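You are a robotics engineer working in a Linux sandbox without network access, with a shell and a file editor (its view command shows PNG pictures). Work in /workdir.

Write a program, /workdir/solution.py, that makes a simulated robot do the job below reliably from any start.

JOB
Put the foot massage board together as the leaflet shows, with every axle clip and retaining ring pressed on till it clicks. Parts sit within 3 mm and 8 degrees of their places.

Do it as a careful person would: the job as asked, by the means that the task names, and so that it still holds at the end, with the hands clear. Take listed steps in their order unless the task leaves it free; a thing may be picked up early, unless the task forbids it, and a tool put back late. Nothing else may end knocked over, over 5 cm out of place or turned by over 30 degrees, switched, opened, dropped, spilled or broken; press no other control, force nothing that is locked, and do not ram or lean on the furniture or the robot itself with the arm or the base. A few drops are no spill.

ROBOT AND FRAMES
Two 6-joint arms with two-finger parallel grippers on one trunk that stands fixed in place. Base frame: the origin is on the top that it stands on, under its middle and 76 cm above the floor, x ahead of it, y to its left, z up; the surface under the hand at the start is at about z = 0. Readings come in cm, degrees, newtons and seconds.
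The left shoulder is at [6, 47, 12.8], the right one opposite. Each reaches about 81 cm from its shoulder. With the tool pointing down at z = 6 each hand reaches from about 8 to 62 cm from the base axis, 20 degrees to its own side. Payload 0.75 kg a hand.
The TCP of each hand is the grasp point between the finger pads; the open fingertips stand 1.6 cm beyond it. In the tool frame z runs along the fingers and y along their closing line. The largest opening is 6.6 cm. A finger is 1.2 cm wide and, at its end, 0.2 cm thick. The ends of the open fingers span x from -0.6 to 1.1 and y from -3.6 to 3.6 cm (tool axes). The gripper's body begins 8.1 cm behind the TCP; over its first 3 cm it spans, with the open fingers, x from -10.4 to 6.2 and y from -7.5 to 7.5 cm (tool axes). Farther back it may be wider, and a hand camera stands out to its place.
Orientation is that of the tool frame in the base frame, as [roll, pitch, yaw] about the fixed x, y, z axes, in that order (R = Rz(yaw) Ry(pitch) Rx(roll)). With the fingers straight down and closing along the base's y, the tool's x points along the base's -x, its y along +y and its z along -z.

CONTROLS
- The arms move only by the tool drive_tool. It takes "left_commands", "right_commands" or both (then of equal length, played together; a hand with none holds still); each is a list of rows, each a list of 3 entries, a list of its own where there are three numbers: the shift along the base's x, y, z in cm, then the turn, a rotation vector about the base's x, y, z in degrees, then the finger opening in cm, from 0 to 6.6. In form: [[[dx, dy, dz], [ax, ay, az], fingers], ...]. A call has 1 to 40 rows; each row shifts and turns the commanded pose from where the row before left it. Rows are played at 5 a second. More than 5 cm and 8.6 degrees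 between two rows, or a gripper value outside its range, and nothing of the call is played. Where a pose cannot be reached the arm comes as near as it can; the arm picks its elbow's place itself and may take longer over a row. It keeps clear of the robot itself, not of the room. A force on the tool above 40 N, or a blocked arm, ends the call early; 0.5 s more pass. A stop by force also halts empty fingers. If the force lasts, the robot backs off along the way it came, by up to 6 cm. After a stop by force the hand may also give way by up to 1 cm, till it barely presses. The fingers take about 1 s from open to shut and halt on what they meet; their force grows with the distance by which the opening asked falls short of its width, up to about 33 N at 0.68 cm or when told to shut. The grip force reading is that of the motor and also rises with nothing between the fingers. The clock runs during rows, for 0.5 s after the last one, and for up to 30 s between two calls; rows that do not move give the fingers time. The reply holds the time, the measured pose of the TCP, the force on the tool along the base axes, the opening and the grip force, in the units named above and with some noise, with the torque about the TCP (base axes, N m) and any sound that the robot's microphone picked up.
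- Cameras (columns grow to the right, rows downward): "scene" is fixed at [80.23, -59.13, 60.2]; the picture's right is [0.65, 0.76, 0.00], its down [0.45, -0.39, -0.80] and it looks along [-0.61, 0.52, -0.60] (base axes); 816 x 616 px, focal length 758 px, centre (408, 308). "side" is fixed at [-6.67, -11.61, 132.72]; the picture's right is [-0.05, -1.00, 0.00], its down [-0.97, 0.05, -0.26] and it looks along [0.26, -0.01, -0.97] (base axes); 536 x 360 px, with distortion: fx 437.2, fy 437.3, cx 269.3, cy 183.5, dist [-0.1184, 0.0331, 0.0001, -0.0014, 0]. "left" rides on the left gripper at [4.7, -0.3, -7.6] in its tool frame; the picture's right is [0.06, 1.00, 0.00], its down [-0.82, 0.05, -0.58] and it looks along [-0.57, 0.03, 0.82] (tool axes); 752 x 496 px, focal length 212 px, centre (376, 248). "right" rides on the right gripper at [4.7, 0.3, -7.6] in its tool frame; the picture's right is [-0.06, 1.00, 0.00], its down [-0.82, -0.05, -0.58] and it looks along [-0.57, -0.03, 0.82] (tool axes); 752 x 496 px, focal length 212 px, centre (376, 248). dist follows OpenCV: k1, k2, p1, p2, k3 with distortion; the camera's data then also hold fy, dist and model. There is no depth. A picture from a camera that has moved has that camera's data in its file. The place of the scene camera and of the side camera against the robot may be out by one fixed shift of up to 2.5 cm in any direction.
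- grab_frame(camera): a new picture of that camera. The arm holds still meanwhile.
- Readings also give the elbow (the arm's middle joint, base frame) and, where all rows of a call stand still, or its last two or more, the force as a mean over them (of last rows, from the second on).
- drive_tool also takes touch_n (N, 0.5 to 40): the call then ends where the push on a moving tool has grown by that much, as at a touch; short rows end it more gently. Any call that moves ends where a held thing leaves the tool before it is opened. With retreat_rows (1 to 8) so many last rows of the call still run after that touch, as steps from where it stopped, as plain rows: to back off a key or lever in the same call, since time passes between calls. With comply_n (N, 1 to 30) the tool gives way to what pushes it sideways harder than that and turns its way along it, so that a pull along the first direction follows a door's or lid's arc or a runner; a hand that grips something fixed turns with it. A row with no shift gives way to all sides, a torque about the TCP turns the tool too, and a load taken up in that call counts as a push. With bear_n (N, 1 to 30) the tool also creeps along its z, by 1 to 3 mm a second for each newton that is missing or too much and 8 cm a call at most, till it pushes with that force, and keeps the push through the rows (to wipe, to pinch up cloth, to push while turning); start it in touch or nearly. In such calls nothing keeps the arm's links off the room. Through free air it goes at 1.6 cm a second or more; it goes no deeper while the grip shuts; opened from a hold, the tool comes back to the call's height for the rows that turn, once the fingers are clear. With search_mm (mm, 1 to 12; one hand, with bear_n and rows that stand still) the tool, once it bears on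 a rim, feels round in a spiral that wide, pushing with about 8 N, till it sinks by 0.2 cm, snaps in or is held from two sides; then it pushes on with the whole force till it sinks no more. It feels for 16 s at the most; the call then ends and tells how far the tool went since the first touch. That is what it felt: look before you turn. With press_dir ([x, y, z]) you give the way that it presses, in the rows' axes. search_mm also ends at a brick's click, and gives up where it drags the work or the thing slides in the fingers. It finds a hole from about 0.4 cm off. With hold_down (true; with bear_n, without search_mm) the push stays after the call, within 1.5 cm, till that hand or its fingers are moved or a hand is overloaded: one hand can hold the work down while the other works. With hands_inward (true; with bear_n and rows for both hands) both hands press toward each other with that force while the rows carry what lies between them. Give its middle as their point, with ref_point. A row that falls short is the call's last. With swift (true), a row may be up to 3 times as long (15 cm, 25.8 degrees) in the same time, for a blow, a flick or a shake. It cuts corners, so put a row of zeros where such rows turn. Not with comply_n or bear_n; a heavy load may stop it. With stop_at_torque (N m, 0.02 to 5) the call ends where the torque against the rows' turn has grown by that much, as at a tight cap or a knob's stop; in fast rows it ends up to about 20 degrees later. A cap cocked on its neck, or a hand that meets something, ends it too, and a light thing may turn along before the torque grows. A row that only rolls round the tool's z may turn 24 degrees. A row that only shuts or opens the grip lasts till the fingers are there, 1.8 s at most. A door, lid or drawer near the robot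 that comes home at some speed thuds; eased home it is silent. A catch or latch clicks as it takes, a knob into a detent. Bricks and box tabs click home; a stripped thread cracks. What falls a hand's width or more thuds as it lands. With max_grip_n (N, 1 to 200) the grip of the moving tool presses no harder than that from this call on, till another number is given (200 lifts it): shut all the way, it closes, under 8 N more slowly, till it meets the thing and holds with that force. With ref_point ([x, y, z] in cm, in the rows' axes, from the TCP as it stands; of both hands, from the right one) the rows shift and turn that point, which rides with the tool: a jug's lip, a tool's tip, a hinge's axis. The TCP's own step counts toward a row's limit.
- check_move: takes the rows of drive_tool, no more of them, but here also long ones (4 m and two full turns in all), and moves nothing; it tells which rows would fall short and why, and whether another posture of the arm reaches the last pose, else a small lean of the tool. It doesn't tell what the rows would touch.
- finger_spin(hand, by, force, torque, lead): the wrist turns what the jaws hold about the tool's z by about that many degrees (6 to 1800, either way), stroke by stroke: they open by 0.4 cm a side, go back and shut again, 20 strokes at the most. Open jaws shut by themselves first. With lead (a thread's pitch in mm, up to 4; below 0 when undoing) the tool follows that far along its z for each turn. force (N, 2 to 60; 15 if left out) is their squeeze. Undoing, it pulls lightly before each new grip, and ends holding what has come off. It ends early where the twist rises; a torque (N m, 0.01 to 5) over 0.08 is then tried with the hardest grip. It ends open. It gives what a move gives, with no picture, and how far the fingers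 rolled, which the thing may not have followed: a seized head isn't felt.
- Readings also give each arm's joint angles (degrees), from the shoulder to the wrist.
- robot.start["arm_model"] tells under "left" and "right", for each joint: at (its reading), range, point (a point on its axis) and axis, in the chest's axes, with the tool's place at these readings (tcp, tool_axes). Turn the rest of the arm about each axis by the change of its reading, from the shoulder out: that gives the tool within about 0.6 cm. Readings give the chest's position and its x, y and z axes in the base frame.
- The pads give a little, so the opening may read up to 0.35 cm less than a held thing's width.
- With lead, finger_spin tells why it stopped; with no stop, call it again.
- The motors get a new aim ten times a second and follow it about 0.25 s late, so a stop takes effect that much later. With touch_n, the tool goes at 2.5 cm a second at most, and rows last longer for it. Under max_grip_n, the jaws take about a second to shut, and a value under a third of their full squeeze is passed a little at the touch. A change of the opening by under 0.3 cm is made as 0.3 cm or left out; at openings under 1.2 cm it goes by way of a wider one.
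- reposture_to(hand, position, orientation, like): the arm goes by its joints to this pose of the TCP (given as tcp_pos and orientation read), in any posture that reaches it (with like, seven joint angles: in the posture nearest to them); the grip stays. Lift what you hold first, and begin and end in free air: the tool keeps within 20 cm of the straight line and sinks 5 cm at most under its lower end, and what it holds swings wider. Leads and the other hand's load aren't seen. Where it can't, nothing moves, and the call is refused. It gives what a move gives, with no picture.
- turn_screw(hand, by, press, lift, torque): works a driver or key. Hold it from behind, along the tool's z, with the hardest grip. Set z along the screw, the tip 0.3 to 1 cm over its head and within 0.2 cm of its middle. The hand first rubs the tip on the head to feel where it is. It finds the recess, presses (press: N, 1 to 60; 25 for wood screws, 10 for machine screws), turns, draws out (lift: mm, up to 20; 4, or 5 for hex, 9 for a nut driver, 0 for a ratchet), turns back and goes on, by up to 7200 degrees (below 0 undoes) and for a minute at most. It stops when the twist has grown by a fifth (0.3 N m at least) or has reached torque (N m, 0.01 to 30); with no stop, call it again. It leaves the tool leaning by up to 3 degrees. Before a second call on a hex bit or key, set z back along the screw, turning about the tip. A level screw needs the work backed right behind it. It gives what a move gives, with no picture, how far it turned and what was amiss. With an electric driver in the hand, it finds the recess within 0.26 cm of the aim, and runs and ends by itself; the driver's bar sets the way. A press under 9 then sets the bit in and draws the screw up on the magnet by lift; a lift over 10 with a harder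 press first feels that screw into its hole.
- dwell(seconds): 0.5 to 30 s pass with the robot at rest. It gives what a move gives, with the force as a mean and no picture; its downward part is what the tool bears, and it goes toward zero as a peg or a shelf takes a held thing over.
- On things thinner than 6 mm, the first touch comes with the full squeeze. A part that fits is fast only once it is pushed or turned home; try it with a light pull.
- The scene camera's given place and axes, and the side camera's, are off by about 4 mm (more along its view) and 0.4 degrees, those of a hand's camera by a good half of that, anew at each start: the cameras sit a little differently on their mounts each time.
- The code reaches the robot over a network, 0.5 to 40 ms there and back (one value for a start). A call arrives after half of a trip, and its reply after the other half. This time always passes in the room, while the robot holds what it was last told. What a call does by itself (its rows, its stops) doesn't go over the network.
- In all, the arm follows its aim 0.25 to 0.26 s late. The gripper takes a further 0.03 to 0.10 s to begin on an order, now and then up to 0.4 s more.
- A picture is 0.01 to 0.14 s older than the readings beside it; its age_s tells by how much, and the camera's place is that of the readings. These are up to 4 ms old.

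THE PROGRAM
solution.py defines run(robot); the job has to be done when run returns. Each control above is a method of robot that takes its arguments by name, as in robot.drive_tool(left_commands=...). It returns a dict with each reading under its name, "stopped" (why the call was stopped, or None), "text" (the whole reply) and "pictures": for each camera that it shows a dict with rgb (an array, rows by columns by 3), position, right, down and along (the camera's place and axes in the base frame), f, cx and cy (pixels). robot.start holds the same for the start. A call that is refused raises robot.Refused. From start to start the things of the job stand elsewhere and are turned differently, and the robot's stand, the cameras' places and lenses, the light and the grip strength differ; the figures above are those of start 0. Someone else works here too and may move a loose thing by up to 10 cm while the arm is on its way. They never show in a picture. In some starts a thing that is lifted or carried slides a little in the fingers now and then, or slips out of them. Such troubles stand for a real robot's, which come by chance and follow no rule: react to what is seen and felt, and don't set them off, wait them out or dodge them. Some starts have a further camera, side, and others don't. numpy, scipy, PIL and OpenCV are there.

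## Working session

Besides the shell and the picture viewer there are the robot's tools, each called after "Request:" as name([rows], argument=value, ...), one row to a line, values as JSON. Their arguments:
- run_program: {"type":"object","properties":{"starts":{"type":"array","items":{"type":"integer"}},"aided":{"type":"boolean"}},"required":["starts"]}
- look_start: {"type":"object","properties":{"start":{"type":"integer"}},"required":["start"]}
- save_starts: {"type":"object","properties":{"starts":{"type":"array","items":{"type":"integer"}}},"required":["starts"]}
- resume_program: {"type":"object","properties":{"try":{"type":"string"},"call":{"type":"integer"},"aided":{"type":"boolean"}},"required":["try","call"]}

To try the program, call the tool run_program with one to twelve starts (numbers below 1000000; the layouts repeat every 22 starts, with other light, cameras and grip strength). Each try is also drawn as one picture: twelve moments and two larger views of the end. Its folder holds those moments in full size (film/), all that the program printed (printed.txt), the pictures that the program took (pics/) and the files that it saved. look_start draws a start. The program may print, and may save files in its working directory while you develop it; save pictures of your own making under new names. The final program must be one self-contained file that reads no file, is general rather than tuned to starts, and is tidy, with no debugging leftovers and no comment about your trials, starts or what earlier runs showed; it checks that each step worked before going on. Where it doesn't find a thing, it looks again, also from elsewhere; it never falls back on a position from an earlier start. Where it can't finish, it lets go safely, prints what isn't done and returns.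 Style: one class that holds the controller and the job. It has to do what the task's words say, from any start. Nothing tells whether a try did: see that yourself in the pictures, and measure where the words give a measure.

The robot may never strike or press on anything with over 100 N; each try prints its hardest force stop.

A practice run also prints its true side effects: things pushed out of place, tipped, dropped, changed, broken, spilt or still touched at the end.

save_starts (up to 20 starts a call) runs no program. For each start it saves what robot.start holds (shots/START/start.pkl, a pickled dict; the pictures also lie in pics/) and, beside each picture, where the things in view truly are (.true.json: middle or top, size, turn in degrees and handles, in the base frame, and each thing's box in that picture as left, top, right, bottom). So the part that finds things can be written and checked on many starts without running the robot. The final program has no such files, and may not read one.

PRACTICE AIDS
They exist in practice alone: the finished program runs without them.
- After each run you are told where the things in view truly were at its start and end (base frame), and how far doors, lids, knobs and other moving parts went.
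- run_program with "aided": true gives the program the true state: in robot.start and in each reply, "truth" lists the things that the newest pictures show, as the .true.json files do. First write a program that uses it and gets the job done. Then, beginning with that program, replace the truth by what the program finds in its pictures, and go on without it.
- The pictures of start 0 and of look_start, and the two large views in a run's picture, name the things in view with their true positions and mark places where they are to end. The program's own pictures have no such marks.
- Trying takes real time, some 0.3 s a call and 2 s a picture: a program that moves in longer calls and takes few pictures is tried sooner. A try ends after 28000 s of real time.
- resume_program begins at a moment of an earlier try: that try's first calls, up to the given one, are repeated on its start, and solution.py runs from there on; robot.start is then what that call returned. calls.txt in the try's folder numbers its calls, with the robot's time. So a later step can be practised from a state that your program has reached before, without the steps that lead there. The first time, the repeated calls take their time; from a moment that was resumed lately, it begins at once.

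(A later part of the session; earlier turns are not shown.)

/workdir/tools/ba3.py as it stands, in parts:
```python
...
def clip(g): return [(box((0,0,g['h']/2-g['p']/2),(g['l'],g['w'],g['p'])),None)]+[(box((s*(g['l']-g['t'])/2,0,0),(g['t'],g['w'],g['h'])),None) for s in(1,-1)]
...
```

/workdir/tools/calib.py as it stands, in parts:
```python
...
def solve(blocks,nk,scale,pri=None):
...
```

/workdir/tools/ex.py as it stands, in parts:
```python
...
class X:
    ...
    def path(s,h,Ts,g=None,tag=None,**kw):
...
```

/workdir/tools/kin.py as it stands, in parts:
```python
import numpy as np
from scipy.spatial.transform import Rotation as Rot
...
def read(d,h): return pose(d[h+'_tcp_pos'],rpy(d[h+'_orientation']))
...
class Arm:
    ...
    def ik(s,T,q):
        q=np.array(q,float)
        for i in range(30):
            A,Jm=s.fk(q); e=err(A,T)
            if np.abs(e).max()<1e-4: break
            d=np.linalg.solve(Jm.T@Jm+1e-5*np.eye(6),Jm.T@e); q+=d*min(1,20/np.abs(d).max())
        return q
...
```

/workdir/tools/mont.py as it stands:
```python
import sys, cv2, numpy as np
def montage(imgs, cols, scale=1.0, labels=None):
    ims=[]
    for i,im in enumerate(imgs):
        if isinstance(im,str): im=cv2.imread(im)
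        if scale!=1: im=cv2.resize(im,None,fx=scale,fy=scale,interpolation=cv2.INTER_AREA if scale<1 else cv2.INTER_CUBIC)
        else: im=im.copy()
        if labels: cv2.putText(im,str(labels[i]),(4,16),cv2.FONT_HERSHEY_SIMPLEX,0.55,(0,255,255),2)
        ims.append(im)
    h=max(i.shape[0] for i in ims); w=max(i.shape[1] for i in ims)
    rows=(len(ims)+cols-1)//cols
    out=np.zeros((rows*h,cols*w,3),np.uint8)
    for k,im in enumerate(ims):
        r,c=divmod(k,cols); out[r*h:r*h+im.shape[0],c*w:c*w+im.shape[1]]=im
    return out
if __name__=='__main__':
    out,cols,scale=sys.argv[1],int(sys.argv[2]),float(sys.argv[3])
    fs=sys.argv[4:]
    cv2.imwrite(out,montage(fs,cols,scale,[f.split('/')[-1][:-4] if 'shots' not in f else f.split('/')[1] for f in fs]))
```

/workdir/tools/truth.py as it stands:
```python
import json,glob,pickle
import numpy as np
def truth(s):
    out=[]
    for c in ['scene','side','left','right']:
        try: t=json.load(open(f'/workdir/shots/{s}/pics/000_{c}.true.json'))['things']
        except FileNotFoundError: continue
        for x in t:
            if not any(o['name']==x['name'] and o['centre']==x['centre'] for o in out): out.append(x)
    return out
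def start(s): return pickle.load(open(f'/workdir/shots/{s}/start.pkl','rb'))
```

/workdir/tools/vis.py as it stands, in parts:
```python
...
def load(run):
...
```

View /workdir/view/a.png

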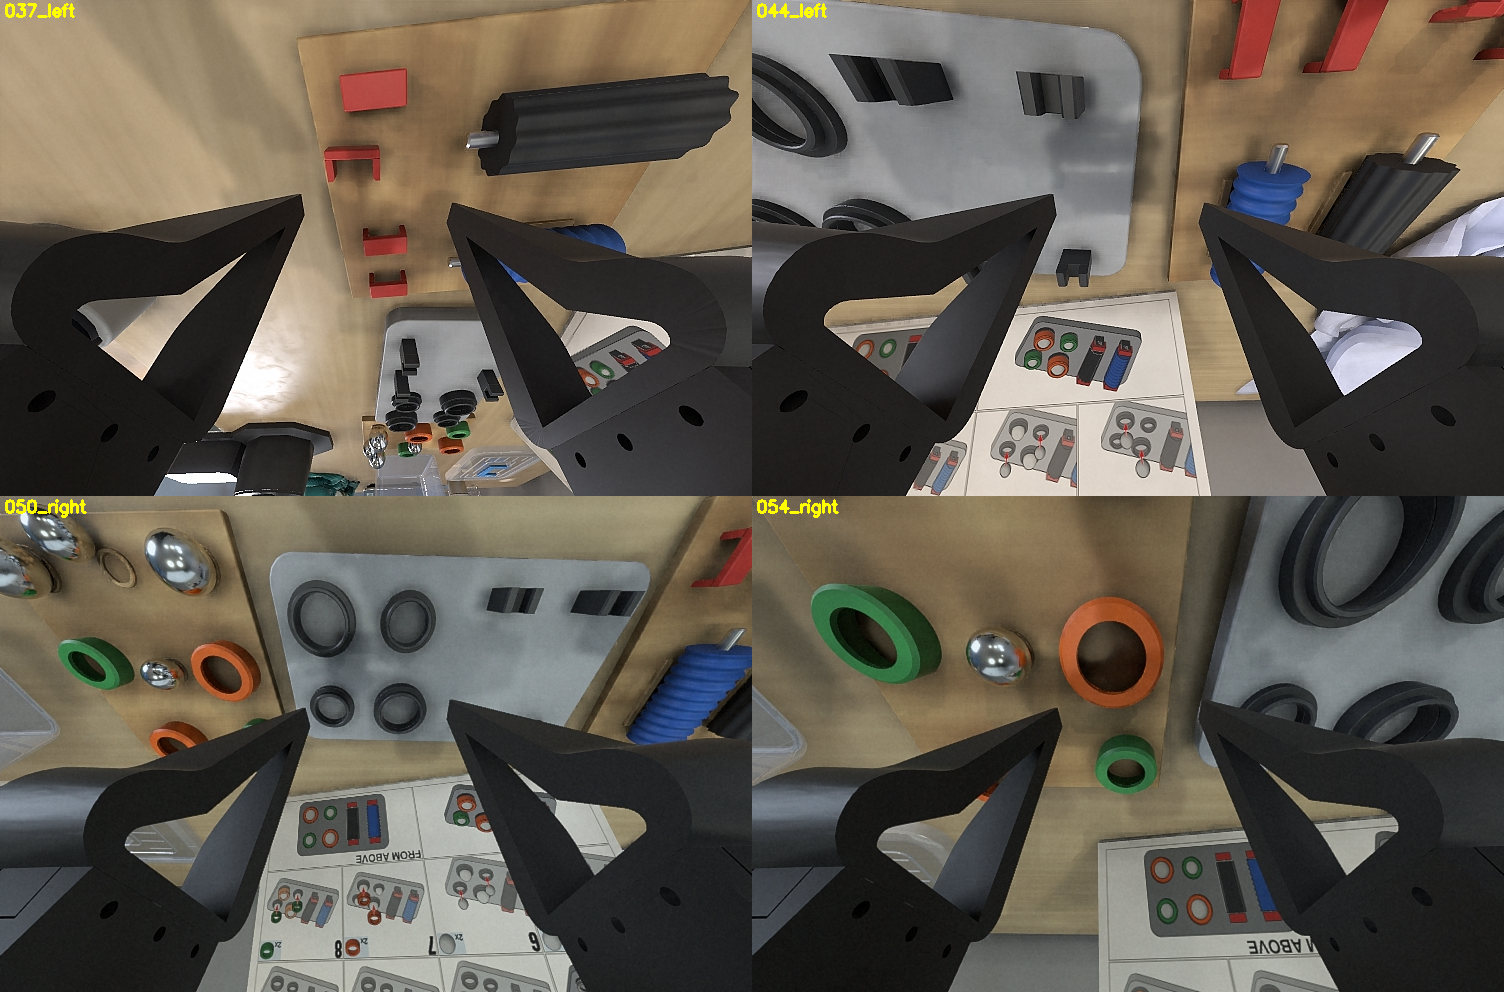

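```bash
cd /workdir; python - <<'E'
import sys; sys.path.insert(0,'tools')
from truth import *; from kin import *
np.set_printoptions(suppress=True,linewidth=200,precision=3)
for s in (0,7):
    st=start(s)
    for h in('left','right'):
        m=st['arm_model'][h]
        if s==0: print(h,{k:v for k,v in m.items()})
        A=Arm(st,h); print(A.fk(np.zeros(6))[0][:3].ravel(), st['chest position'], st['chest axes'], st[h+'_tcp_pos'])
        p=st['pictures'][h]; print({k:v for k,v in p.items() if k!='rgb'} if s==0 else '')
E
tail -30 runs/007_start5/printed.txt | cut -c1-260; ls runs/007_start5/film
```

```text
left {'at': [64.26, 47.9, 0.01, 16.18, 0.01, 116.63, 64.14], 'range': [[-175.0, 175.0], [-104.0, 70.0], [0.0, 0.0], [2.0, 178.0], [-175.0, 175.0], [-105.0, 126.0], [-175.0, 175.0]], 'point': [[6.0, 47.0, -4.8], [6.0, 47.0, 0.0], [6.0, 47.0, 0.0], [17.4, 23.35, 15.7], [25.21, 7.15, 24.44], [29.12, -0.95, 28.81], [29.06, -0.84, 18.34]], 'axis': [[0.0, 0.0, -1.0], [0.9008, 0.4342, 0.0], [0.0, 0.0, 0.0], [0.9008, 0.4342, 0.0], [-0.3906, 0.8102, -0.4371], [0.9008, 0.4342, -0.0002], [0.0056, -0.0111, 0.9999]], 'slides': [False, False, False, False, False, False, False], 'tcp': [29.01, -0.73, 8.84], 'tool_axes': [[-1.0, 0.0013, 0.0048], [0.0014, 0.9999, 0.0111], [-0.0048, 0.0111, -0.9999]]}
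[ 1.     0.001 -0.001 11.947 -0.001  1.     0.    47.008  0.001 -0.     1.    92.773] [0.01, 0.0, 12.81] [[1.0, -0.0004, 0.0], [0.0004, 1.0, 0.0], [0.0, 0.0, 1.0]] [29.02, -0.74, 21.63]
{'position': array([24.39, -1.24, 29.38]), 'right': array([-0.059,  0.998,  0.012]), 'down': array([0.82 , 0.042, 0.571]), 'along': array([ 0.57 ,  0.043, -0.821]), 'f': 212.4, 'cx': 376.0, 'cy': 248.0, 'age_s': 0.049}
right {'at': [18.87, -10.71, 0.0, 91.96, -0.07, 99.34, 18.64], 'range': [[-175.0, 175.0], [-104.0, 70.0], [0.0, 0.0], [2.0, 178.0], [-175.0, 175.0], [-105.0, 126.0], [-175.0, 175.0]], 'point': [[6.0, -47.0, -4.8], [6.0, -47.0, 0.0], [6.0, -47.0, 0.0], [6.26, -46.91, 30.59], [24.96, -40.52, 33.63], [34.32, -37.32, 35.15], [34.22, -37.37, 24.68]], 'axis': [[0.0, 0.0, 1.0], [-0.3235, 0.9462, 0.0], [0.0, 0.0, 0.0], [-0.3235, 0.9462, 0.0], [0.9352, 0.3197, 0.1522], [-0.3233, 0.9463, -0.0013], [-0.0093, -0.0045, -0.9999]], 'slides': [False, False, False, False, False, False, False], 'tcp': [34.14, -37.41, 15.18], 'tool_axes': [[-1.0, -0.003, 0.0085], [-0.0031, 1.0, -0.0045], [-0.0085, -0.0045, -1.0]]}
[  1.     -0.001  -0.001  11.953   0.001   1.      0.    -47.      0.001  -0.      1.     92.779] [0.01, 0.0, 12.81] [[1.0, -0.0004, 0.0], [0.0004, 1.0, 0.0], [0.0, 0.0, 1.0]] [34.14, -37.41, 27.98]
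{'position': array([ 29.47, -37.21,  35.57]), 'right': array([ 0.056,  0.998, -0.005]), 'down': array([ 0.822, -0.044,  0.568]), 'along': array([ 0.567, -0.036, -0.823]), 'f': 212.4, 'cx': 376.0, 'cy': 248.0, 'age_s': 0.05}
[ 1.     0.001 -0.001 11.952 -0.001  1.     0.    46.999  0.001 -0.     1.    92.782] [0.0, -0.01, 12.79] [[1.0, 0.0, 0.0], [0.0, 1.0, 0.0], [0.0, 0.0, 1.0]] [39.66, 46.96, 26.88]

[  1.     -0.001  -0.001  11.959   0.001   1.     -0.    -46.998   0.001   0.      1.     92.77 ] [0.0, -0.01, 12.79] [[1.0, 0.0, 0.0], [0.0, 1.0, 0.0], [0.0, 0.0, 1.0]] [30.26, -41.4, 27.4]

time: 16.0 chest axes: [[1.0, 0.0, 0.0002], [0.0, 1.0, -0.0001], [-0.0002, 0.0001, 1.0]]
bear25 18.6 [33.46, -12.1, 3.55] [179.7, 0.8, 179.9] F [-3.8, -4.6, 27.9] lag [-0.16 -1.44 -2.85  0.51  5.01 -0.5 ] tau [  0.14 -11.08  -4.65   0.05   1.88  -0.08] 
still 19.8 [33.46, -12.1, 3.55] [179.7, 0.8, 180.0] F [-4.4, -5.6, 27.9] lag [-0.16 -1.44 -2.85  0.51  5.02 -0.4 ] tau [  0.07 -10.96  -4.24   0.06   2.12  -0.07] 
up3 20.5 [33.19, -12.42, 3.95] [-178.8, -0.3, -180.0] F [-4.2, -4.5, -2.5] lag [-0.21 -3.57 -4.74  0.56  7.18 -0.45] tau [0.23 1.35 2.44 0.09 0.92 0.  ] 
up3 21.2 [33.15, -12.47, 6.08] [-177.9, -1.0, 179.9] F [0.2, 0.2, -6.5] lag [-0.21 -4.06 -5.59  0.54  7.38 -0.49] tau [-0.03  2.55  1.36 -0.03 -0.39  0.02] 
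touch 22.5 [33.38, -12.18, 6.02] [-178.8, -0.3, 179.9] F [0.7, 1.5, -1.0] lag [-0.2   3.16  3.34  0.54 -7.63 -0.52] tau [ 0.16  0.03 -0.55  0.09 -0.63  0.01] stopped in row 1 (right hand): the force on the tool changed by as much as was asked; the commanded po
time: 22.5
left_tcp_pos: [39.64, 46.94, 25.07]
left_orientation: [179.9, -0.4, 180.0]
left_contact_force: [0.7, -0.4, 0.4]
left_ft_torque: [-0.06, 0.08, 0.0]
left_finger_gap: 6.59
left_grip_force: 0.1
left_joint angles: [0.2, -4.0, 0.0, 90.3, -0.1, 94.1, 0.1]
left_elbow: [9.89, 47.02, 43.1]
right_tcp_pos: [33.38, -12.18, 6.02]
right_orientation: [-178.8, -0.3, 179.9]
right_contact_force: [0.7, 1.5, -1.0]
right_ft_torque: [0.25, -0.17, -0.01]
right_finger_gap: 0.0
right_grip_force: 24.2
right_joint angles: [52.0, 23.0, 0.0, 90.7, -0.5, 67.4, 52.2]
right_elbow: [16.6, -33.4, 38.1]
right joints allow a turn about the tool's z of: [120.0, -220.0]
chest position: [0.01, 0.02, 12.8]
chest axes: [[1.0, 0.0, 0.0], [0.0, 1.0, 0.0], [0.0, 0.0, 1.0]]
stopped in row 1 (right hand): the force on the tool changed by as much as was asked; the commanded pose now lies on the row's line, as far along as the tool got
still 23.6 [33.38, -12.18, 6.01] [-178.8, -0.3, 179.9] F [4.7, 5.8, 0.9] lag [-0.2   3.15  3.33  0.54 -7.61 -0.52] tau [-0.09 -0.55 -2.28  0.01 -1.13  0.04] 
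up3 24.4 [33.28, -12.36, 7.8] [-177.8, -1.1, 179.9] F [-0.4, 0.4, -6.7] lag [-0.15  1.34  3.6   0.51 -7.35 -0.41] tau [ 0.25  2.68  1.53  0.11 -0.34  0.  ] 
up3 25.1 [33.35, -12.26, 10.73] [-177.8, -1.0, 180.0] F [-1.2, 0.8, -6.2] lag [-0.2   0.68  4.39  0.58 -7.42 -0.33] tau [ 0.62  2.46  1.49  0.34 -0.31  0.02] 
00_0s.png
01_0s.png
02_6s.png
03_6s.png
04_11s.png
05_11s.png
06_19s.png
07_19s.png
08_24s.png
09_24s.png
10_25s.png
11_25s.png
```

```bash
cd /workdir; python - <<'E'
import sys,pickle; sys.path.insert(0,'tools')
from kin import *
np.set_printoptions(suppress=True,linewidth=200,precision=2)
for run in ['005_start5','006_start3','006_start10','006_start14']:
    st,L=pickle.load(open(f'runs/{run}/log.pkl','rb'))
    for h in('left','right'):
        A=Arm(st,h); S=[l for l in L if l['h']==h]
        if len(S)<10: continue
        Q=np.array([A.q(l) for l in S]); C=np.array([A.ik(l['cmd'][h],q) for l,q in zip(S,Q)]); lag=C-Q; d=np.diff(Q,axis=0); lag=lag[1:]
        print(run,h,len(S))
        for sg in(1,-1):
            print('  ',sg,np.array([np.median(lag[d[:,j]*sg>.3,j]) if (d[:,j]*sg>.3).any() else 9 for j in range(6)]),'mad',np.array([1.5*np.median(abs(lag[d[:,j]*sg>.3,j]-np.median(lag[d[:,j]*sg>.3,j]))) if (d[:,j]*sg>.3).any() else 9 for j in range(6)]))
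st,L=pickle.load(open(f'runs/005_start5/log.pkl','rb'))
h=L[5]['h'];A=Arm(st,h)
for l in L:
    if l['tag'] in[('j',1),('j',0)]:
        q=A.q(l); c=A.ik(l['cmd'][h],q); j=l['tag'][1]; print(j,'%.2f %.2f %.2f'%(c[j],q[j],c[j]-q[j]),end=' | ')
E
```

```text
005_start5 right 164
   1 [-0.24  0.45 -0.27  0.83  0.29 -0.31] mad [0.05 0.11 0.11 0.13 0.08 0.28]
   -1 [-0.4  -1.7  -0.64  0.38 -0.32 -0.69] mad [0.   0.03 0.07 0.25 0.09 0.2 ]
006_start3 left 28
   1 [ 0.23  0.42  0.91 -0.77 -1.67  0.47] mad [0.63 1.31 1.04 1.12 1.85 1.46]
   -1 [ 0.67 -0.85  0.76 -0.26 -2.02  0.93] mad [0.64 0.39 1.38 1.86 1.2  1.3 ]
006_start3 right 43
   1 [ 0.34  0.49  0.08 -0.32 -0.07  0.26] mad [0.19 0.55 0.48 0.45 0.36 0.42]
   -1 [-0.1  -1.51 -0.95 -0.59 -0.52  0.06] mad [0.23 0.38 0.8  0.62 0.62 0.28]
006_start10 left 28
   1 [ 0.24  1.31  0.7  -1.08 -1.39 -0.03] mad [0.88 0.3  0.76 0.68 1.9  1.29]
   -1 [ 0.41 -0.78 -0.32 -0.75 -1.56  0.92] mad [0.31 0.67 1.04 1.4  0.97 0.66]
006_start10 right 43
   1 [ 0.34  0.3   0.17 -0.3  -0.57  0.21] mad [0.21 0.38 0.38 0.37 0.68 0.32]
   -1 [ 0.13 -1.68 -0.41 -0.4  -0.59  0.3 ] mad [0.3  0.49 0.58 0.83 0.55 0.31]
006_start14 left 28
   1 [-0.01  0.47  0.93 -1.44 -1.79  0.02] mad [0.43 1.25 1.33 0.52 2.1  1.33]
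   -1 [ 0.4  -1.01  0.53 -0.4  -1.54  0.7 ] mad [0.22 0.88 1.55 1.61 1.76 0.86]
006_start14 right 43
   1 [ 0.26  0.33  0.01 -0.28 -0.47 -0.04] mad [0.34 0.3  0.43 0.26 1.28 0.24]
   -1 [ 0.03 -1.36 -0.45 -0.42 -0.26  0.18] mad [0.28 0.46 0.95 1.03 0.42 0.21]
0 50.38 50.64 -0.26 | 0 50.58 50.83 -0.24 | 0 50.78 51.00 -0.21 | 0 50.98 51.14 -0.16 | 0 51.18 51.34 -0.16 | 0 51.38 51.66 -0.28 | 0 51.18 51.68 -0.50 | 0 50.98 51.55 -0.57 | 0 50.78 51.44 -0.65 | 0 50.58 51.24 -0.65 | 0 50.38 51.02 -0.64 | 0 50.18 50.58 -0.40 | 0 49.98 50.38 -0.39 | 0 49.78 50.27 -0.49 | 0 49.58 50.15 -0.57 | 0 49.38 49.78 -0.40 | 0 49.18 49.69 -0.51 | 0 48.98 49.53 -0.55 | 0 49.18 49.47 -0.29 | 0 49.38 49.50 -0.12 | 0 49.58 49.68 -0.10 | 0 49.78 49.83 -0.05 | 0 49.98 50.23 -0.24 | 0 50.18 50.34 -0.15 | 0 50.38 50.36 0.03 | 0 50.58 50.71 -0.13 | 0 50.18 50.59 -0.41 | 1 9.99 9.69 0.30 | 1 10.29 9.75 0.54 | 1 10.59 10.03 0.56 | 1 10.89 10.27 0.62 | 1 11.19 10.67 0.52 | 1 11.49 10.95 0.54 | 1 11.19 11.04 0.15 | 1 10.89 11.00 -0.11 | 1 10.59 11.02 -0.43 | 1 10.29 11.02 -0.73 | 1 9.99 11.01 -1.02 | 1 9.69 11.00 -1.31 | 1 9.39 10.97 -1.58 | 1 9.09 10.72 -1.63 | 1 8.79 10.51 -1.72 | 1 8.49 10.17 -1.68 | 1 8.19 9.92 -1.73 | 1 7.89 9.61 -1.72 | 1 8.19 9.61 -1.42 | 1 8.49 9.56 -1.07 | 1 8.79 9.56 -0.77 | 1 9.09 9.53 -0.44 | 1 9.39 9.51 -0.12 | 1 9.69 9.57 0.12 | 1 9.99 9.55 0.43 | 1 10.29 9.84 0.45 | 1 9.69 9.87 -0.18 | 
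```

```bash
mkdir -p /workdir/src && cd /workdir
cat > src/a_geometry.py <<'E'
"""Puts the foot massage board together: rollers, axle clips, balls, retaining rings.

Lengths are in cm, angles in radians, poses are 4 x 4 matrices. The hand cameras find
everything by fitting known outlines to picture edges. Views of the board also calibrate
each arm's joint offsets, so that what is seen and what is commanded agree.
"""
from types import SimpleNamespace as Record

import cv2
import numpy as np

DEG = np.pi / 180
X, Y, Z = np.eye(3)
inv = np.linalg.inv
norm = np.linalg.norm


# ---------------------------------------------------------------- poses and solids

def pose(shift=(0, 0, 0), turn=(0, 0, 0)):
    """The pose with this position and this rotation vector."""
    matrix = np.eye(4)
    matrix[:3, :3] = cv2.Rodrigues(np.array(turn, float))[0]
    matrix[:3, 3] = shift
    return matrix


def apply(matrix, points):
    return points @ np.swapaxes(matrix[..., :3, :3], -1, -2) + matrix[..., None, :3, 3]


def between(start, end):
    """Shift and rotation vector, in the outer axes, that lead from one pose to another."""
    turn = Rotation.from_matrix(end[:3, :3] @ start[:3, :3].T).as_rotvec()
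    return np.r_[end[:3, 3] - start[:3, 3], turn]


def moved(start, step):
    """A pose shifted, and turned about its own origin, in the outer axes."""
    end = pose(turn=step[3:] if len(step) > 3 else (0, 0, 0)) @ start
    end[:3, 3] = start[:3, 3] + step[:3]
    return end


def box(centre, size):
    return (np.array(list(np.ndindex(2, 2, 2))) - .5) * size + centre


def lathe(profile, centre=(0, 0), sides=40):
    """Corners of a body turned about z; the profile lists (radius, height)."""
    angle = np.arange(sides) * 2 * np.pi / sides
    return np.vstack([np.c_[centre[0] + r * np.cos(angle), centre[1] + r * np.sin(angle),
                            np.full(sides, z)] for r, z in profile])


def taper(*levels):
    """Corners of a finger section; a level is (z, least x, most x, least y, most y)."""
    return np.array([(x, y, z) for z, x0, x1, y0, y1 in levels
                     for x in (x0, x1) for y in (y0, y1)], float)


def solid(corners, *rims):
    """A convex body; one can look through it where all its rims overlap."""
    return [corners, *rims]


def placed(solids, matrix):
    return [[apply(matrix, points) for points in body] for body in solids]


# ---------------------------------------------------------------- the arm

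UPPER_ARM, FOREARM, HAND = np.array([5.955, 0, 30.]), 30., 19.98
JOINT_AXES = (Z, Y, Y, Z, Y, Z)
LINKS = (0 * Z, UPPER_ARM, FOREARM * Z, 0 * Z, 0 * Z, HAND * Z)
LOWEST = np.array([-170, -95, 21, -150, 12, -168]) * DEG
HIGHEST = np.array([170, 65, 168, 150, 121, 168]) * DEG
PLAY = np.array([.17, 1.08, .27, .23, .32, .22]) * DEG


def forward(shoulder, joints):
    """The tool's pose at these joint angles, and each joint's (point, axis)."""
    tool, hinges = pose(shoulder), []
    for axis, link, angle in zip(JOINT_AXES, LINKS, joints):
        hinges.append((tool[:3, 3], tool[:3, :3] @ axis))
        tool = tool @ pose(turn=axis * angle) @ pose(link)
    return tool, np.array(hinges)


def inverse(shoulder, tools):
    """Elbow-up joint angles for a stack of tool poses; too far ones get a straight elbow."""
    x, y, z = np.moveaxis(tools[..., :3, 3] - HAND * tools[..., :3, 2] - shoulder, -1, 0)
    waist, rise = np.arctan2(y, x), np.arctan2(np.hypot(x, y), z)
    upper = norm(UPPER_ARM)
    reach = np.clip(np.sqrt(x * x + y * y + z * z), 2, upper + FOREARM - 1e-3)
    lift = rise - np.arccos((upper ** 2 + reach ** 2 - FOREARM ** 2) / (2 * upper * reach))
    lift -= np.arctan2(UPPER_ARM[0], UPPER_ARM[2])
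    fore = rise + np.arccos((FOREARM ** 2 + reach ** 2 - upper ** 2) / (2 * FOREARM * reach))
    cw, sw, cf, sf = np.cos(waist), np.sin(waist), np.cos(fore), np.sin(fore)
    axes = np.array([[cw * cf, sw * cf, -sf], [-sw, cw, 0 * cw], [cw * sf, sw * sf, cf]])
    wrist = np.moveaxis(axes, (0, 1), (-2, -1)) @ tools[..., :3, :3]
    return np.stack([waist, lift, fore - lift,
                     np.arctan2(wrist[..., 1, 2], wrist[..., 0, 2]),
                     np.arccos(np.clip(wrist[..., 2, 2], -1, 1)),
                     np.arctan2(wrist[..., 2, 1], -wrist[..., 2, 0])], -1)


E
sed -i 's/^import numpy as np$/import numpy as np\nfrom scipy.spatial.transform import Rotation/' src/a_geometry.py
cat > src/c_vision.py <<'E'
# ---------------------------------------------------------------- outlines in pictures

def project(view, points):
    return points[..., :2] / points[..., 2:] * view.f + view.centre


def sample(image, pixels):
    pixels = pixels.astype(np.float32)
    return cv2.remap(image, pixels[..., 0], pixels[..., 1], cv2.INTER_LINEAR,
                     borderMode=cv2.BORDER_REPLICATE)


def grown(mask, radius):
    size = 2 * int(round(radius)) + 1
    return cv2.dilate(mask, cv2.getStructuringElement(cv2.MORPH_ELLIPSE, (size, size)))


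def contour(view, points):
    """The corners that outline a convex body in the camera's frame, cut off at the lens."""
    front = points[:, 2] > 1
    if not front.any():
        return None
    if not front.all():
        a, b = points[front][:, None], points[~front][None]
        cuts = a + (b - a) * (a[..., 2:] - 1) / (a[..., 2:] - b[..., 2:])
        points = np.vstack([points[front], cuts.reshape(-1, 3)])
    order = cv2.convexHull(project(view, points).astype(np.float32), returnPoints=False)
    return points[order[:, 0]]


def silhouette(view, solids, matrix):
    bodies = ([contour(view, points) for points in body] for body in placed(solids, matrix))
    return [body if all(rim is not None for rim in body) else body[:1]
            for body in bodies if body[0] is not None]


def paint(view, solids, matrix):
    """The mask of the pixels that these solids cover."""
    mask = np.zeros(view.size, np.uint8)
    for body in silhouette(view, solids, matrix):
        shapes = [cv2.fillConvexPoly(np.zeros_like(mask), np.round(project(view, ring) * 8)
                                     .astype(np.int32), 1, cv2.LINE_8, 3) for ring in body]
        mask |= shapes[0] & ~np.bitwise_and.reduce(shapes[1:]) if body[1:] else shapes[0]
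    return mask


def polygon(view, corners):
    """Pixel corners, side lengths and outward side normals of a contour."""
    start = project(view, corners)
    side = np.roll(start, -1, 0) - start
    length = norm(side, axis=1) + 1e-9
    return start, length, np.c_[side[:, 1], -side[:, 0]] / length[:, None]


def outside(polygons, pixels):
    """Signed pixel distance from a silhouette, capped at 5."""
    distance = np.full(len(pixels), 5.)
    for body in polygons:
        corners = body[0][0]
        near = ((pixels > corners.min(0) - 5) & (pixels < corners.max(0) + 5)).all(1)
        beyond = [(pixels[near] @ normal.T - (normal * start).sum(1)).max(1)
                  for start, _, normal in body]
        own = np.maximum(beyond[0], -np.max(beyond[1:], 0)) if body[1:] else beyond[0]
        distance[near] = np.minimum(distance[near], own)
    return distance


def outline(view, solids, matrix, hidden, spacing):
    """Points along the visible outline (camera frame) and its outward normals there."""
    bodies = silhouette(view, solids, matrix)
    polygons = [[polygon(view, ring) for ring in body] for body in bodies]
    points, normals = [np.zeros((0, 3))], [np.zeros((0, 2))]
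    for body, shapes in zip(bodies, polygons):
        for number, (ring, (_, length, normal)) in enumerate(zip(body, shapes)):
            ends = np.r_[0, np.cumsum(length)]
            stops = np.arange(spacing / 2, ends[-1], spacing)
            side = np.searchsorted(ends, stops) - 1
            a, b, share = ring[side], np.roll(ring, -1, 0)[side], (stops - ends[side]) / length[side]
            share = share * a[:, 2] / (share * a[:, 2] + (1 - share) * b[:, 2])
            points.append(a + share[:, None] * (b - a))
            normals.append(-normal[side] if number else normal[side])
    points, normals = np.vstack(points), np.vstack(normals)
    pixels = project(view, points)
    keep = ((pixels > 4) & (pixels < np.array(view.size[::-1]) - 5)).all(1)
    for along in (-3, 0, 3):
        column, row = np.round(pixels[keep] + along * normals[keep]).astype(int).T
        keep[keep] = hidden[row, column] == 0
    points, normals, pixels = points[keep], normals[keep], pixels[keep]
    on, out, under = outside(polygons, np.vstack(
        [pixels + along * normals for along in (0, 2.5, -1.5)])).reshape(3, -1)
    keep = (abs(on) < .05) & (out > 1.8) & (under < -.3)
    return points[keep], normals[keep]


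def edge_offsets(view, colour, pixels, normals, reach):
    """How far along each normal the colour's edge lies, and whether there is one."""
    steps = np.arange(-reach - 1.5, reach + 1.6, .5)
    profile = sample(view.tones[colour], pixels[:, None] + steps[:, None] * normals[:, None])
    wide, narrow = profile[:, :-6] - profile[:, 6:], profile[:, 2:-4] - profile[:, 4:-2]
    if profile.ndim == 3:
        wide, narrow = norm(wide, axis=2), norm(narrow, axis=2)
    steps = steps[3:-3]
    best = np.argmax((wide + narrow) * (1 - .5 * (steps / (reach + .5)) ** 2), 1)
    found = wide[np.arange(len(best)), best] > CONTRAST[colour]
    across = steps[best][:, None] + np.linspace(-1.75, 1.75, 8)
    rgb = sample(view.rgb, pixels[:, None] + across[..., None] * normals[:, None])
    rgb = rgb - rgb[:, -1:]
    inner = (rgb * rgb[:, :1]).sum(2) / ((rgb[:, :1] ** 2).sum(2) + 1e-6)
    return steps[best] - 2 + .5 * np.clip(inner, 0, 1).sum(1), found


def fit(view, layers, guess, pivot, spread, reaches, hidden, spacing=3.):
    """Moves a model until its outline lies on the picture's edges.

    layers: (colour, solids) from front to back. guess: the model's pose in the base frame.
    It may shift along and turn about the axes of pivot by about spread.
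    """
    to_camera = inv(view.camera)
    pivot, start = to_camera @ pivot, inv(pivot) @ guess
    change, prior = np.zeros(6), np.diag(1 / np.square(spread))
    result = Record(pose=guess, score=0., edges=0, information=np.zeros((6, 6)))
    for reach in reaches:
        matrix = pivot @ pose(change[:3], change[3:]) @ start
        cover, parts = hidden, []
        for number, (colour, solids) in enumerate(layers):
            if number:
                cover = cover | grown(paint(view, layers[number - 1][1], matrix), 1)
            points, normals = outline(view, solids, matrix, cover, spacing)
            if len(points):
                parts.append((points, normals, *edge_offsets(
                    view, colour, project(view, points), normals, reach)))
        if sum(part[3].sum() for part in parts) < 10:
            return result
        points, normals, offset, found = map(np.concatenate, zip(*parts))
        points, normals, offset = points[found], normals[found], offset[found]
        push = np.c_[normals, -(normals * points[:, :2]).sum(1) / points[:, 2]]
        push = (push * view.f / points[:, 2:]) @ pivot[:3, :3]
        slope = np.c_[push, np.cross(apply(inv(pivot), points) - change[:3], push)]
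        step = np.zeros(6)
        for rounds in range(2, 8):
            miss = offset - slope @ step
            weight = 1 / (1 + (miss / max(.4, reach / rounds)) ** 2) / EDGE_NOISE ** 2
            information = slope.T @ (slope * weight[:, None])
            step = np.linalg.solve(information + prior, slope.T @ (weight * offset) - prior @ change)
        change[:3] += step[:3]
        change[3:] = between(np.eye(4), pose(turn=step[3:]) @ pose(turn=change[3:]))[3:]
    edges = int((abs(offset - slope @ step) < .8).sum())
    return Record(pose=view.camera @ pivot @ pose(change[:3], change[3:]) @ start, edges=edges,
                  score=edges / len(found), information=information, change=change)


E
cat > /tmp/t1.py <<'E'
import sys; sys.path.insert(0,'/workdir/tools')
exec(open('/workdir/src/a_geometry.py').read())
import kin, truth
for s in (0,3,7):
    st=truth.start(s)
    for h,sg in(('left',1),('right',-1)):
        T=kin.read(st,h); sh=np.array([6,47*sg,12.8]); q=inverse(sh,T)
        print(np.round(q/DEG,2),st[h+'_joint angles'],np.abs(between(forward(sh,q)[0],T)).max())
E
python /tmp/t1.py
```

```text
[-6.4250e+01  4.7910e+01  1.6150e+01 -1.0000e-02  1.1661e+02 -6.4160e+01] [64.3, 47.9, 0.0, 16.2, 0.0, 116.6, 64.1] 3.197442310920451e-14
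[ 18.9  -10.7   91.93  -0.12  99.34  18.78] [18.9, -10.7, 0.0, 92.0, -0.1, 99.3, 18.6] 1.0658141036401503e-14
[-63.8   40.85  29.53  -0.   110.52 -63.6 ] [63.8, 40.9, 0.0, 29.5, 0.1, 110.6, 63.6] 8.93729534823251e-15
[ 49.1   -0.6   73.46  -0.11 107.71  48.97] [49.1, -0.5, 0.0, 73.4, -0.1, 107.8, 48.9] 7.105427357601002e-15
[-0.13 -3.58 86.41  0.1  97.67 -0.21] [0.1, -3.6, 0.0, 86.4, -0.1, 97.7, 0.1] 7.105427357601002e-15
[ 13.08 -19.94 101.61  -0.11  98.77  12.97] [13.0, -19.9, 0.0, 101.6, -0.1, 98.8, 12.9] 3.552713678800501e-15
```

```bash
cd /workdir && cat > /tmp/t2.py <<'E'
import sys; sys.path.insert(0,'/workdir/tools')
exec(open('/workdir/src/a_geometry.py').read()); exec(open('/workdir/src/c_vision.py').read())
import kin, truth
from mont import montage
np.set_printoptions(suppress=True,linewidth=200,precision=3)
CONTRAST=dict(dark=.4); EDGE_NOISE=.6
def mk(p):
    rgb=p['rgb'].astype(np.float32); C=np.eye(4); C[:3,:3]=Rotation.from_matrix(np.array([p['right'],p['down'],p['along']]).T).as_matrix(); C[:3,3]=p['position']
    return Record(rgb=rgb,tones=dict(dark=-np.log(rgb.sum(2)+12)),f=p['f'],centre=np.array([p['cx'],p['cy']])-.5,size=rgb.shape[:2],camera=C)
g=dict(xa=-.3,xb=.3,t=.15,xc=-1.5,xd=1.5,T=2.6,y0=0.)
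def fingers(g,gap):
    v=taper((1.55,g['xa'],g['xb'],g['y0'],g['t']),(-2,g['xc'],g['xd'],g['y0'],g['T']))
    return [solid((v+[0,gap/2,0])*[1,s,1]) for s in(1,-1)]
V=[]
for s in range(0,40):
    try: st=truth.start(s)
    except Exception: continue
    for h in('left','right'):
        v=mk(st['pictures'][h]); T=kin.read(st,h); v.camera=inv(T)@v.camera; v.gap=st[h+'_finger_gap']; v.T=np.eye(4); v.h=h
        v.hid=1-grown(paint(v,[solid(box((0,s*3.8,.6),(3,3,3.0))) for s in(1,-1)],inv(v.camera)),1); V.append(v)
keys=['xa','xb','t','xc','T']
for it in range(8):
    A=[];b=[];sc=[]
    for v in V:
        S=fingers(g,v.gap); r=fit(v,[('dark',S)],np.eye(4),v.camera,[.3,.3,.4,.001,.001,.001],(10,6,3,2),v.hid,2.); v.r=r; sc.append(r.score)
        if r.edges<30: continue
        M=inv(v.camera)@r.pose; P,N=outline(v,S,M,v.hid,2.); uv=project(v,P); d,ok=edge_offsets(v,'dark',uv,N,4)
        cols=[]
        for k in keys:
            g2=dict(g); g2[k]+=.01; poly=[[polygon(v,ring) for ring in body] for body in silhouette(v,fingers(g2,v.gap),M)]; cols.append(-outside(poly,uv)/.01)
        push=np.c_[N,-(N*P[:,:2]).sum(1)/P[:,2]]*v.f/P[:,2:]; w=ok/np.sqrt(1+(d/.7)**2)
        Jg=np.array(cols).T*w[:,None]; Jp=np.vstack([push*w[:,None],np.diag([2,2,1.5])]); Jg=np.vstack([Jg,np.zeros((3,len(keys)))]); rr=np.r_[d*w,-np.array([2,2,1.5])*r.change[:3]]
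        Pm=np.eye(len(Jp))-Jp@np.linalg.pinv(Jp); A.append(Pm@Jg); b.append(Pm@rr)
    A=np.vstack(A); b=np.concatenate(b); x=np.linalg.solve(A.T@A+np.eye(len(keys)),A.T@b)
    for k,d in zip(keys,x): g[k]+=d
    ch=np.array([v.r.change[:3] for v in V if v.r.score>.5])
    print(it,{k:round(float(a),3) for k,a in g.items()},np.percentile(sc,[10,50,90]),len(ch),ch.mean(0),ch.std(0))
print(np.array([v.r.change[:3] for v in V if v.r.score>.5 and v.h=='left']).mean(0),np.array([v.r.change[:3] for v in V if v.r.score>.5 and v.h=='right']).mean(0),abs(ch).max(0))
ims=[]
for v in sorted(V,key=lambda v:v.r.score)[::15]:
    P,N=outline(v,fingers(g,v.gap),inv(v.camera)@v.r.pose,v.hid,2.); o=cv2.resize((255*(v.rgb/255)**.6).astype(np.uint8)[170:300,230:530,::-1],None,fx=2.5,fy=2.5,interpolation=cv2.INTER_CUBIC)
    for p in project(v,P): cv2.circle(o,tuple(np.round((p-(230,170)+.5)*2.5-.5).astype(int)),1,(0,255,0),-1)
    ims.append(o); print(round(v.r.score,2),end=' ')
cv2.imwrite('/workdir/view/a.png',montage(ims,2))
E
python /tmp/t2.py
```

```text
0 {'xa': -0.324, 'xb': 0.483, 't': 0.139, 'xc': -1.024, 'xd': 1.5, 'T': 1.791, 'y0': 0.0} [0.169 0.212 0.29 ] 0 nan nan
1 {'xa': -0.221, 'xb': 0.719, 't': 0.2, 'xc': -0.84, 'xd': 1.5, 'T': 1.766, 'y0': 0.0} [0.372 0.541 0.594] 55 [-0.029 -0.147 -0.137] [0.126 0.14  0.256]
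2 {'xa': -0.216, 'xb': 0.76, 't': 0.176, 'xc': -0.822, 'xd': 1.5, 'T': 1.667, 'y0': 0.0} [0.693 0.867 0.954] 75 [-0.003 -0.038 -0.069] [0.131 0.157 0.303]
3 {'xa': -0.212, 'xb': 0.769, 't': 0.172, 'xc': -0.816, 'xd': 1.5, 'T': 1.664, 'y0': 0.0} [0.715 0.93  1.   ] 75 [-0.002 -0.037 -0.044] [0.132 0.154 0.29 ]
4 {'xa': -0.211, 'xb': 0.771, 't': 0.17, 'xc': -0.815, 'xd': 1.5, 'T': 1.663, 'y0': 0.0} [0.711 0.935 1.   ] 75 [-0.002 -0.036 -0.04 ] [0.132 0.154 0.29 ]
5 {'xa': -0.21, 'xb': 0.772, 't': 0.17, 'xc': -0.814, 'xd': 1.5, 'T': 1.665, 'y0': 0.0} [0.714 0.929 1.   ] 75 [-0.002 -0.036 -0.039] [0.132 0.154 0.29 ]
6 {'xa': -0.209, 'xb': 0.773, 't': 0.169, 'xc': -0.813, 'xd': 1.5, 'T': 1.669, 'y0': 0.0} [0.711 0.93  1.   ] 75 [-0.002 -0.035 -0.039] [0.132 0.154 0.29 ]
7 {'xa': -0.207, 'xb': 0.775, 't': 0.169, 'xc': -0.812, 'xd': 1.5, 'T': 1.675, 'y0': 0.0} [0.71  0.931 1.   ] 75 [-0.002 -0.034 -0.038] [0.132 0.154 0.29 ]
[ 0.014 -0.013 -0.127] [-0.018 -0.055  0.048] [0.382 0.398 0.938]
0.26 0.8 0.91 0.94 0.99 1.0 /tmp/t2.py:37: RuntimeWarning: Mean of empty slice.
  print(it,{k:round(float(a),3) for k,a in g.items()},np.percentile(sc,[10,50,90]),len(ch),ch.mean(0),ch.std(0))
numpy/_core/_methods.py:144: RuntimeWarning: invalid value encountered in scalar divide
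  ret = ret.dtype.type(ret / rcount)
numpy/_core/_methods.py:222: RuntimeWarning: Degrees of freedom <= 0 for slice
  ret = _var(a, axis=axis, dtype=dtype, out=out, ddof=ddof,
numpy/_core/_methods.py:180: RuntimeWarning: invalid value encountered in divide
  arrmean = um.true_divide(arrmean, div, out=arrmean,
numpy/_core/_methods.py:214: RuntimeWarning: invalid value encountered in scalar divide
  ret = ret.dtype.type(ret / rcount)
```

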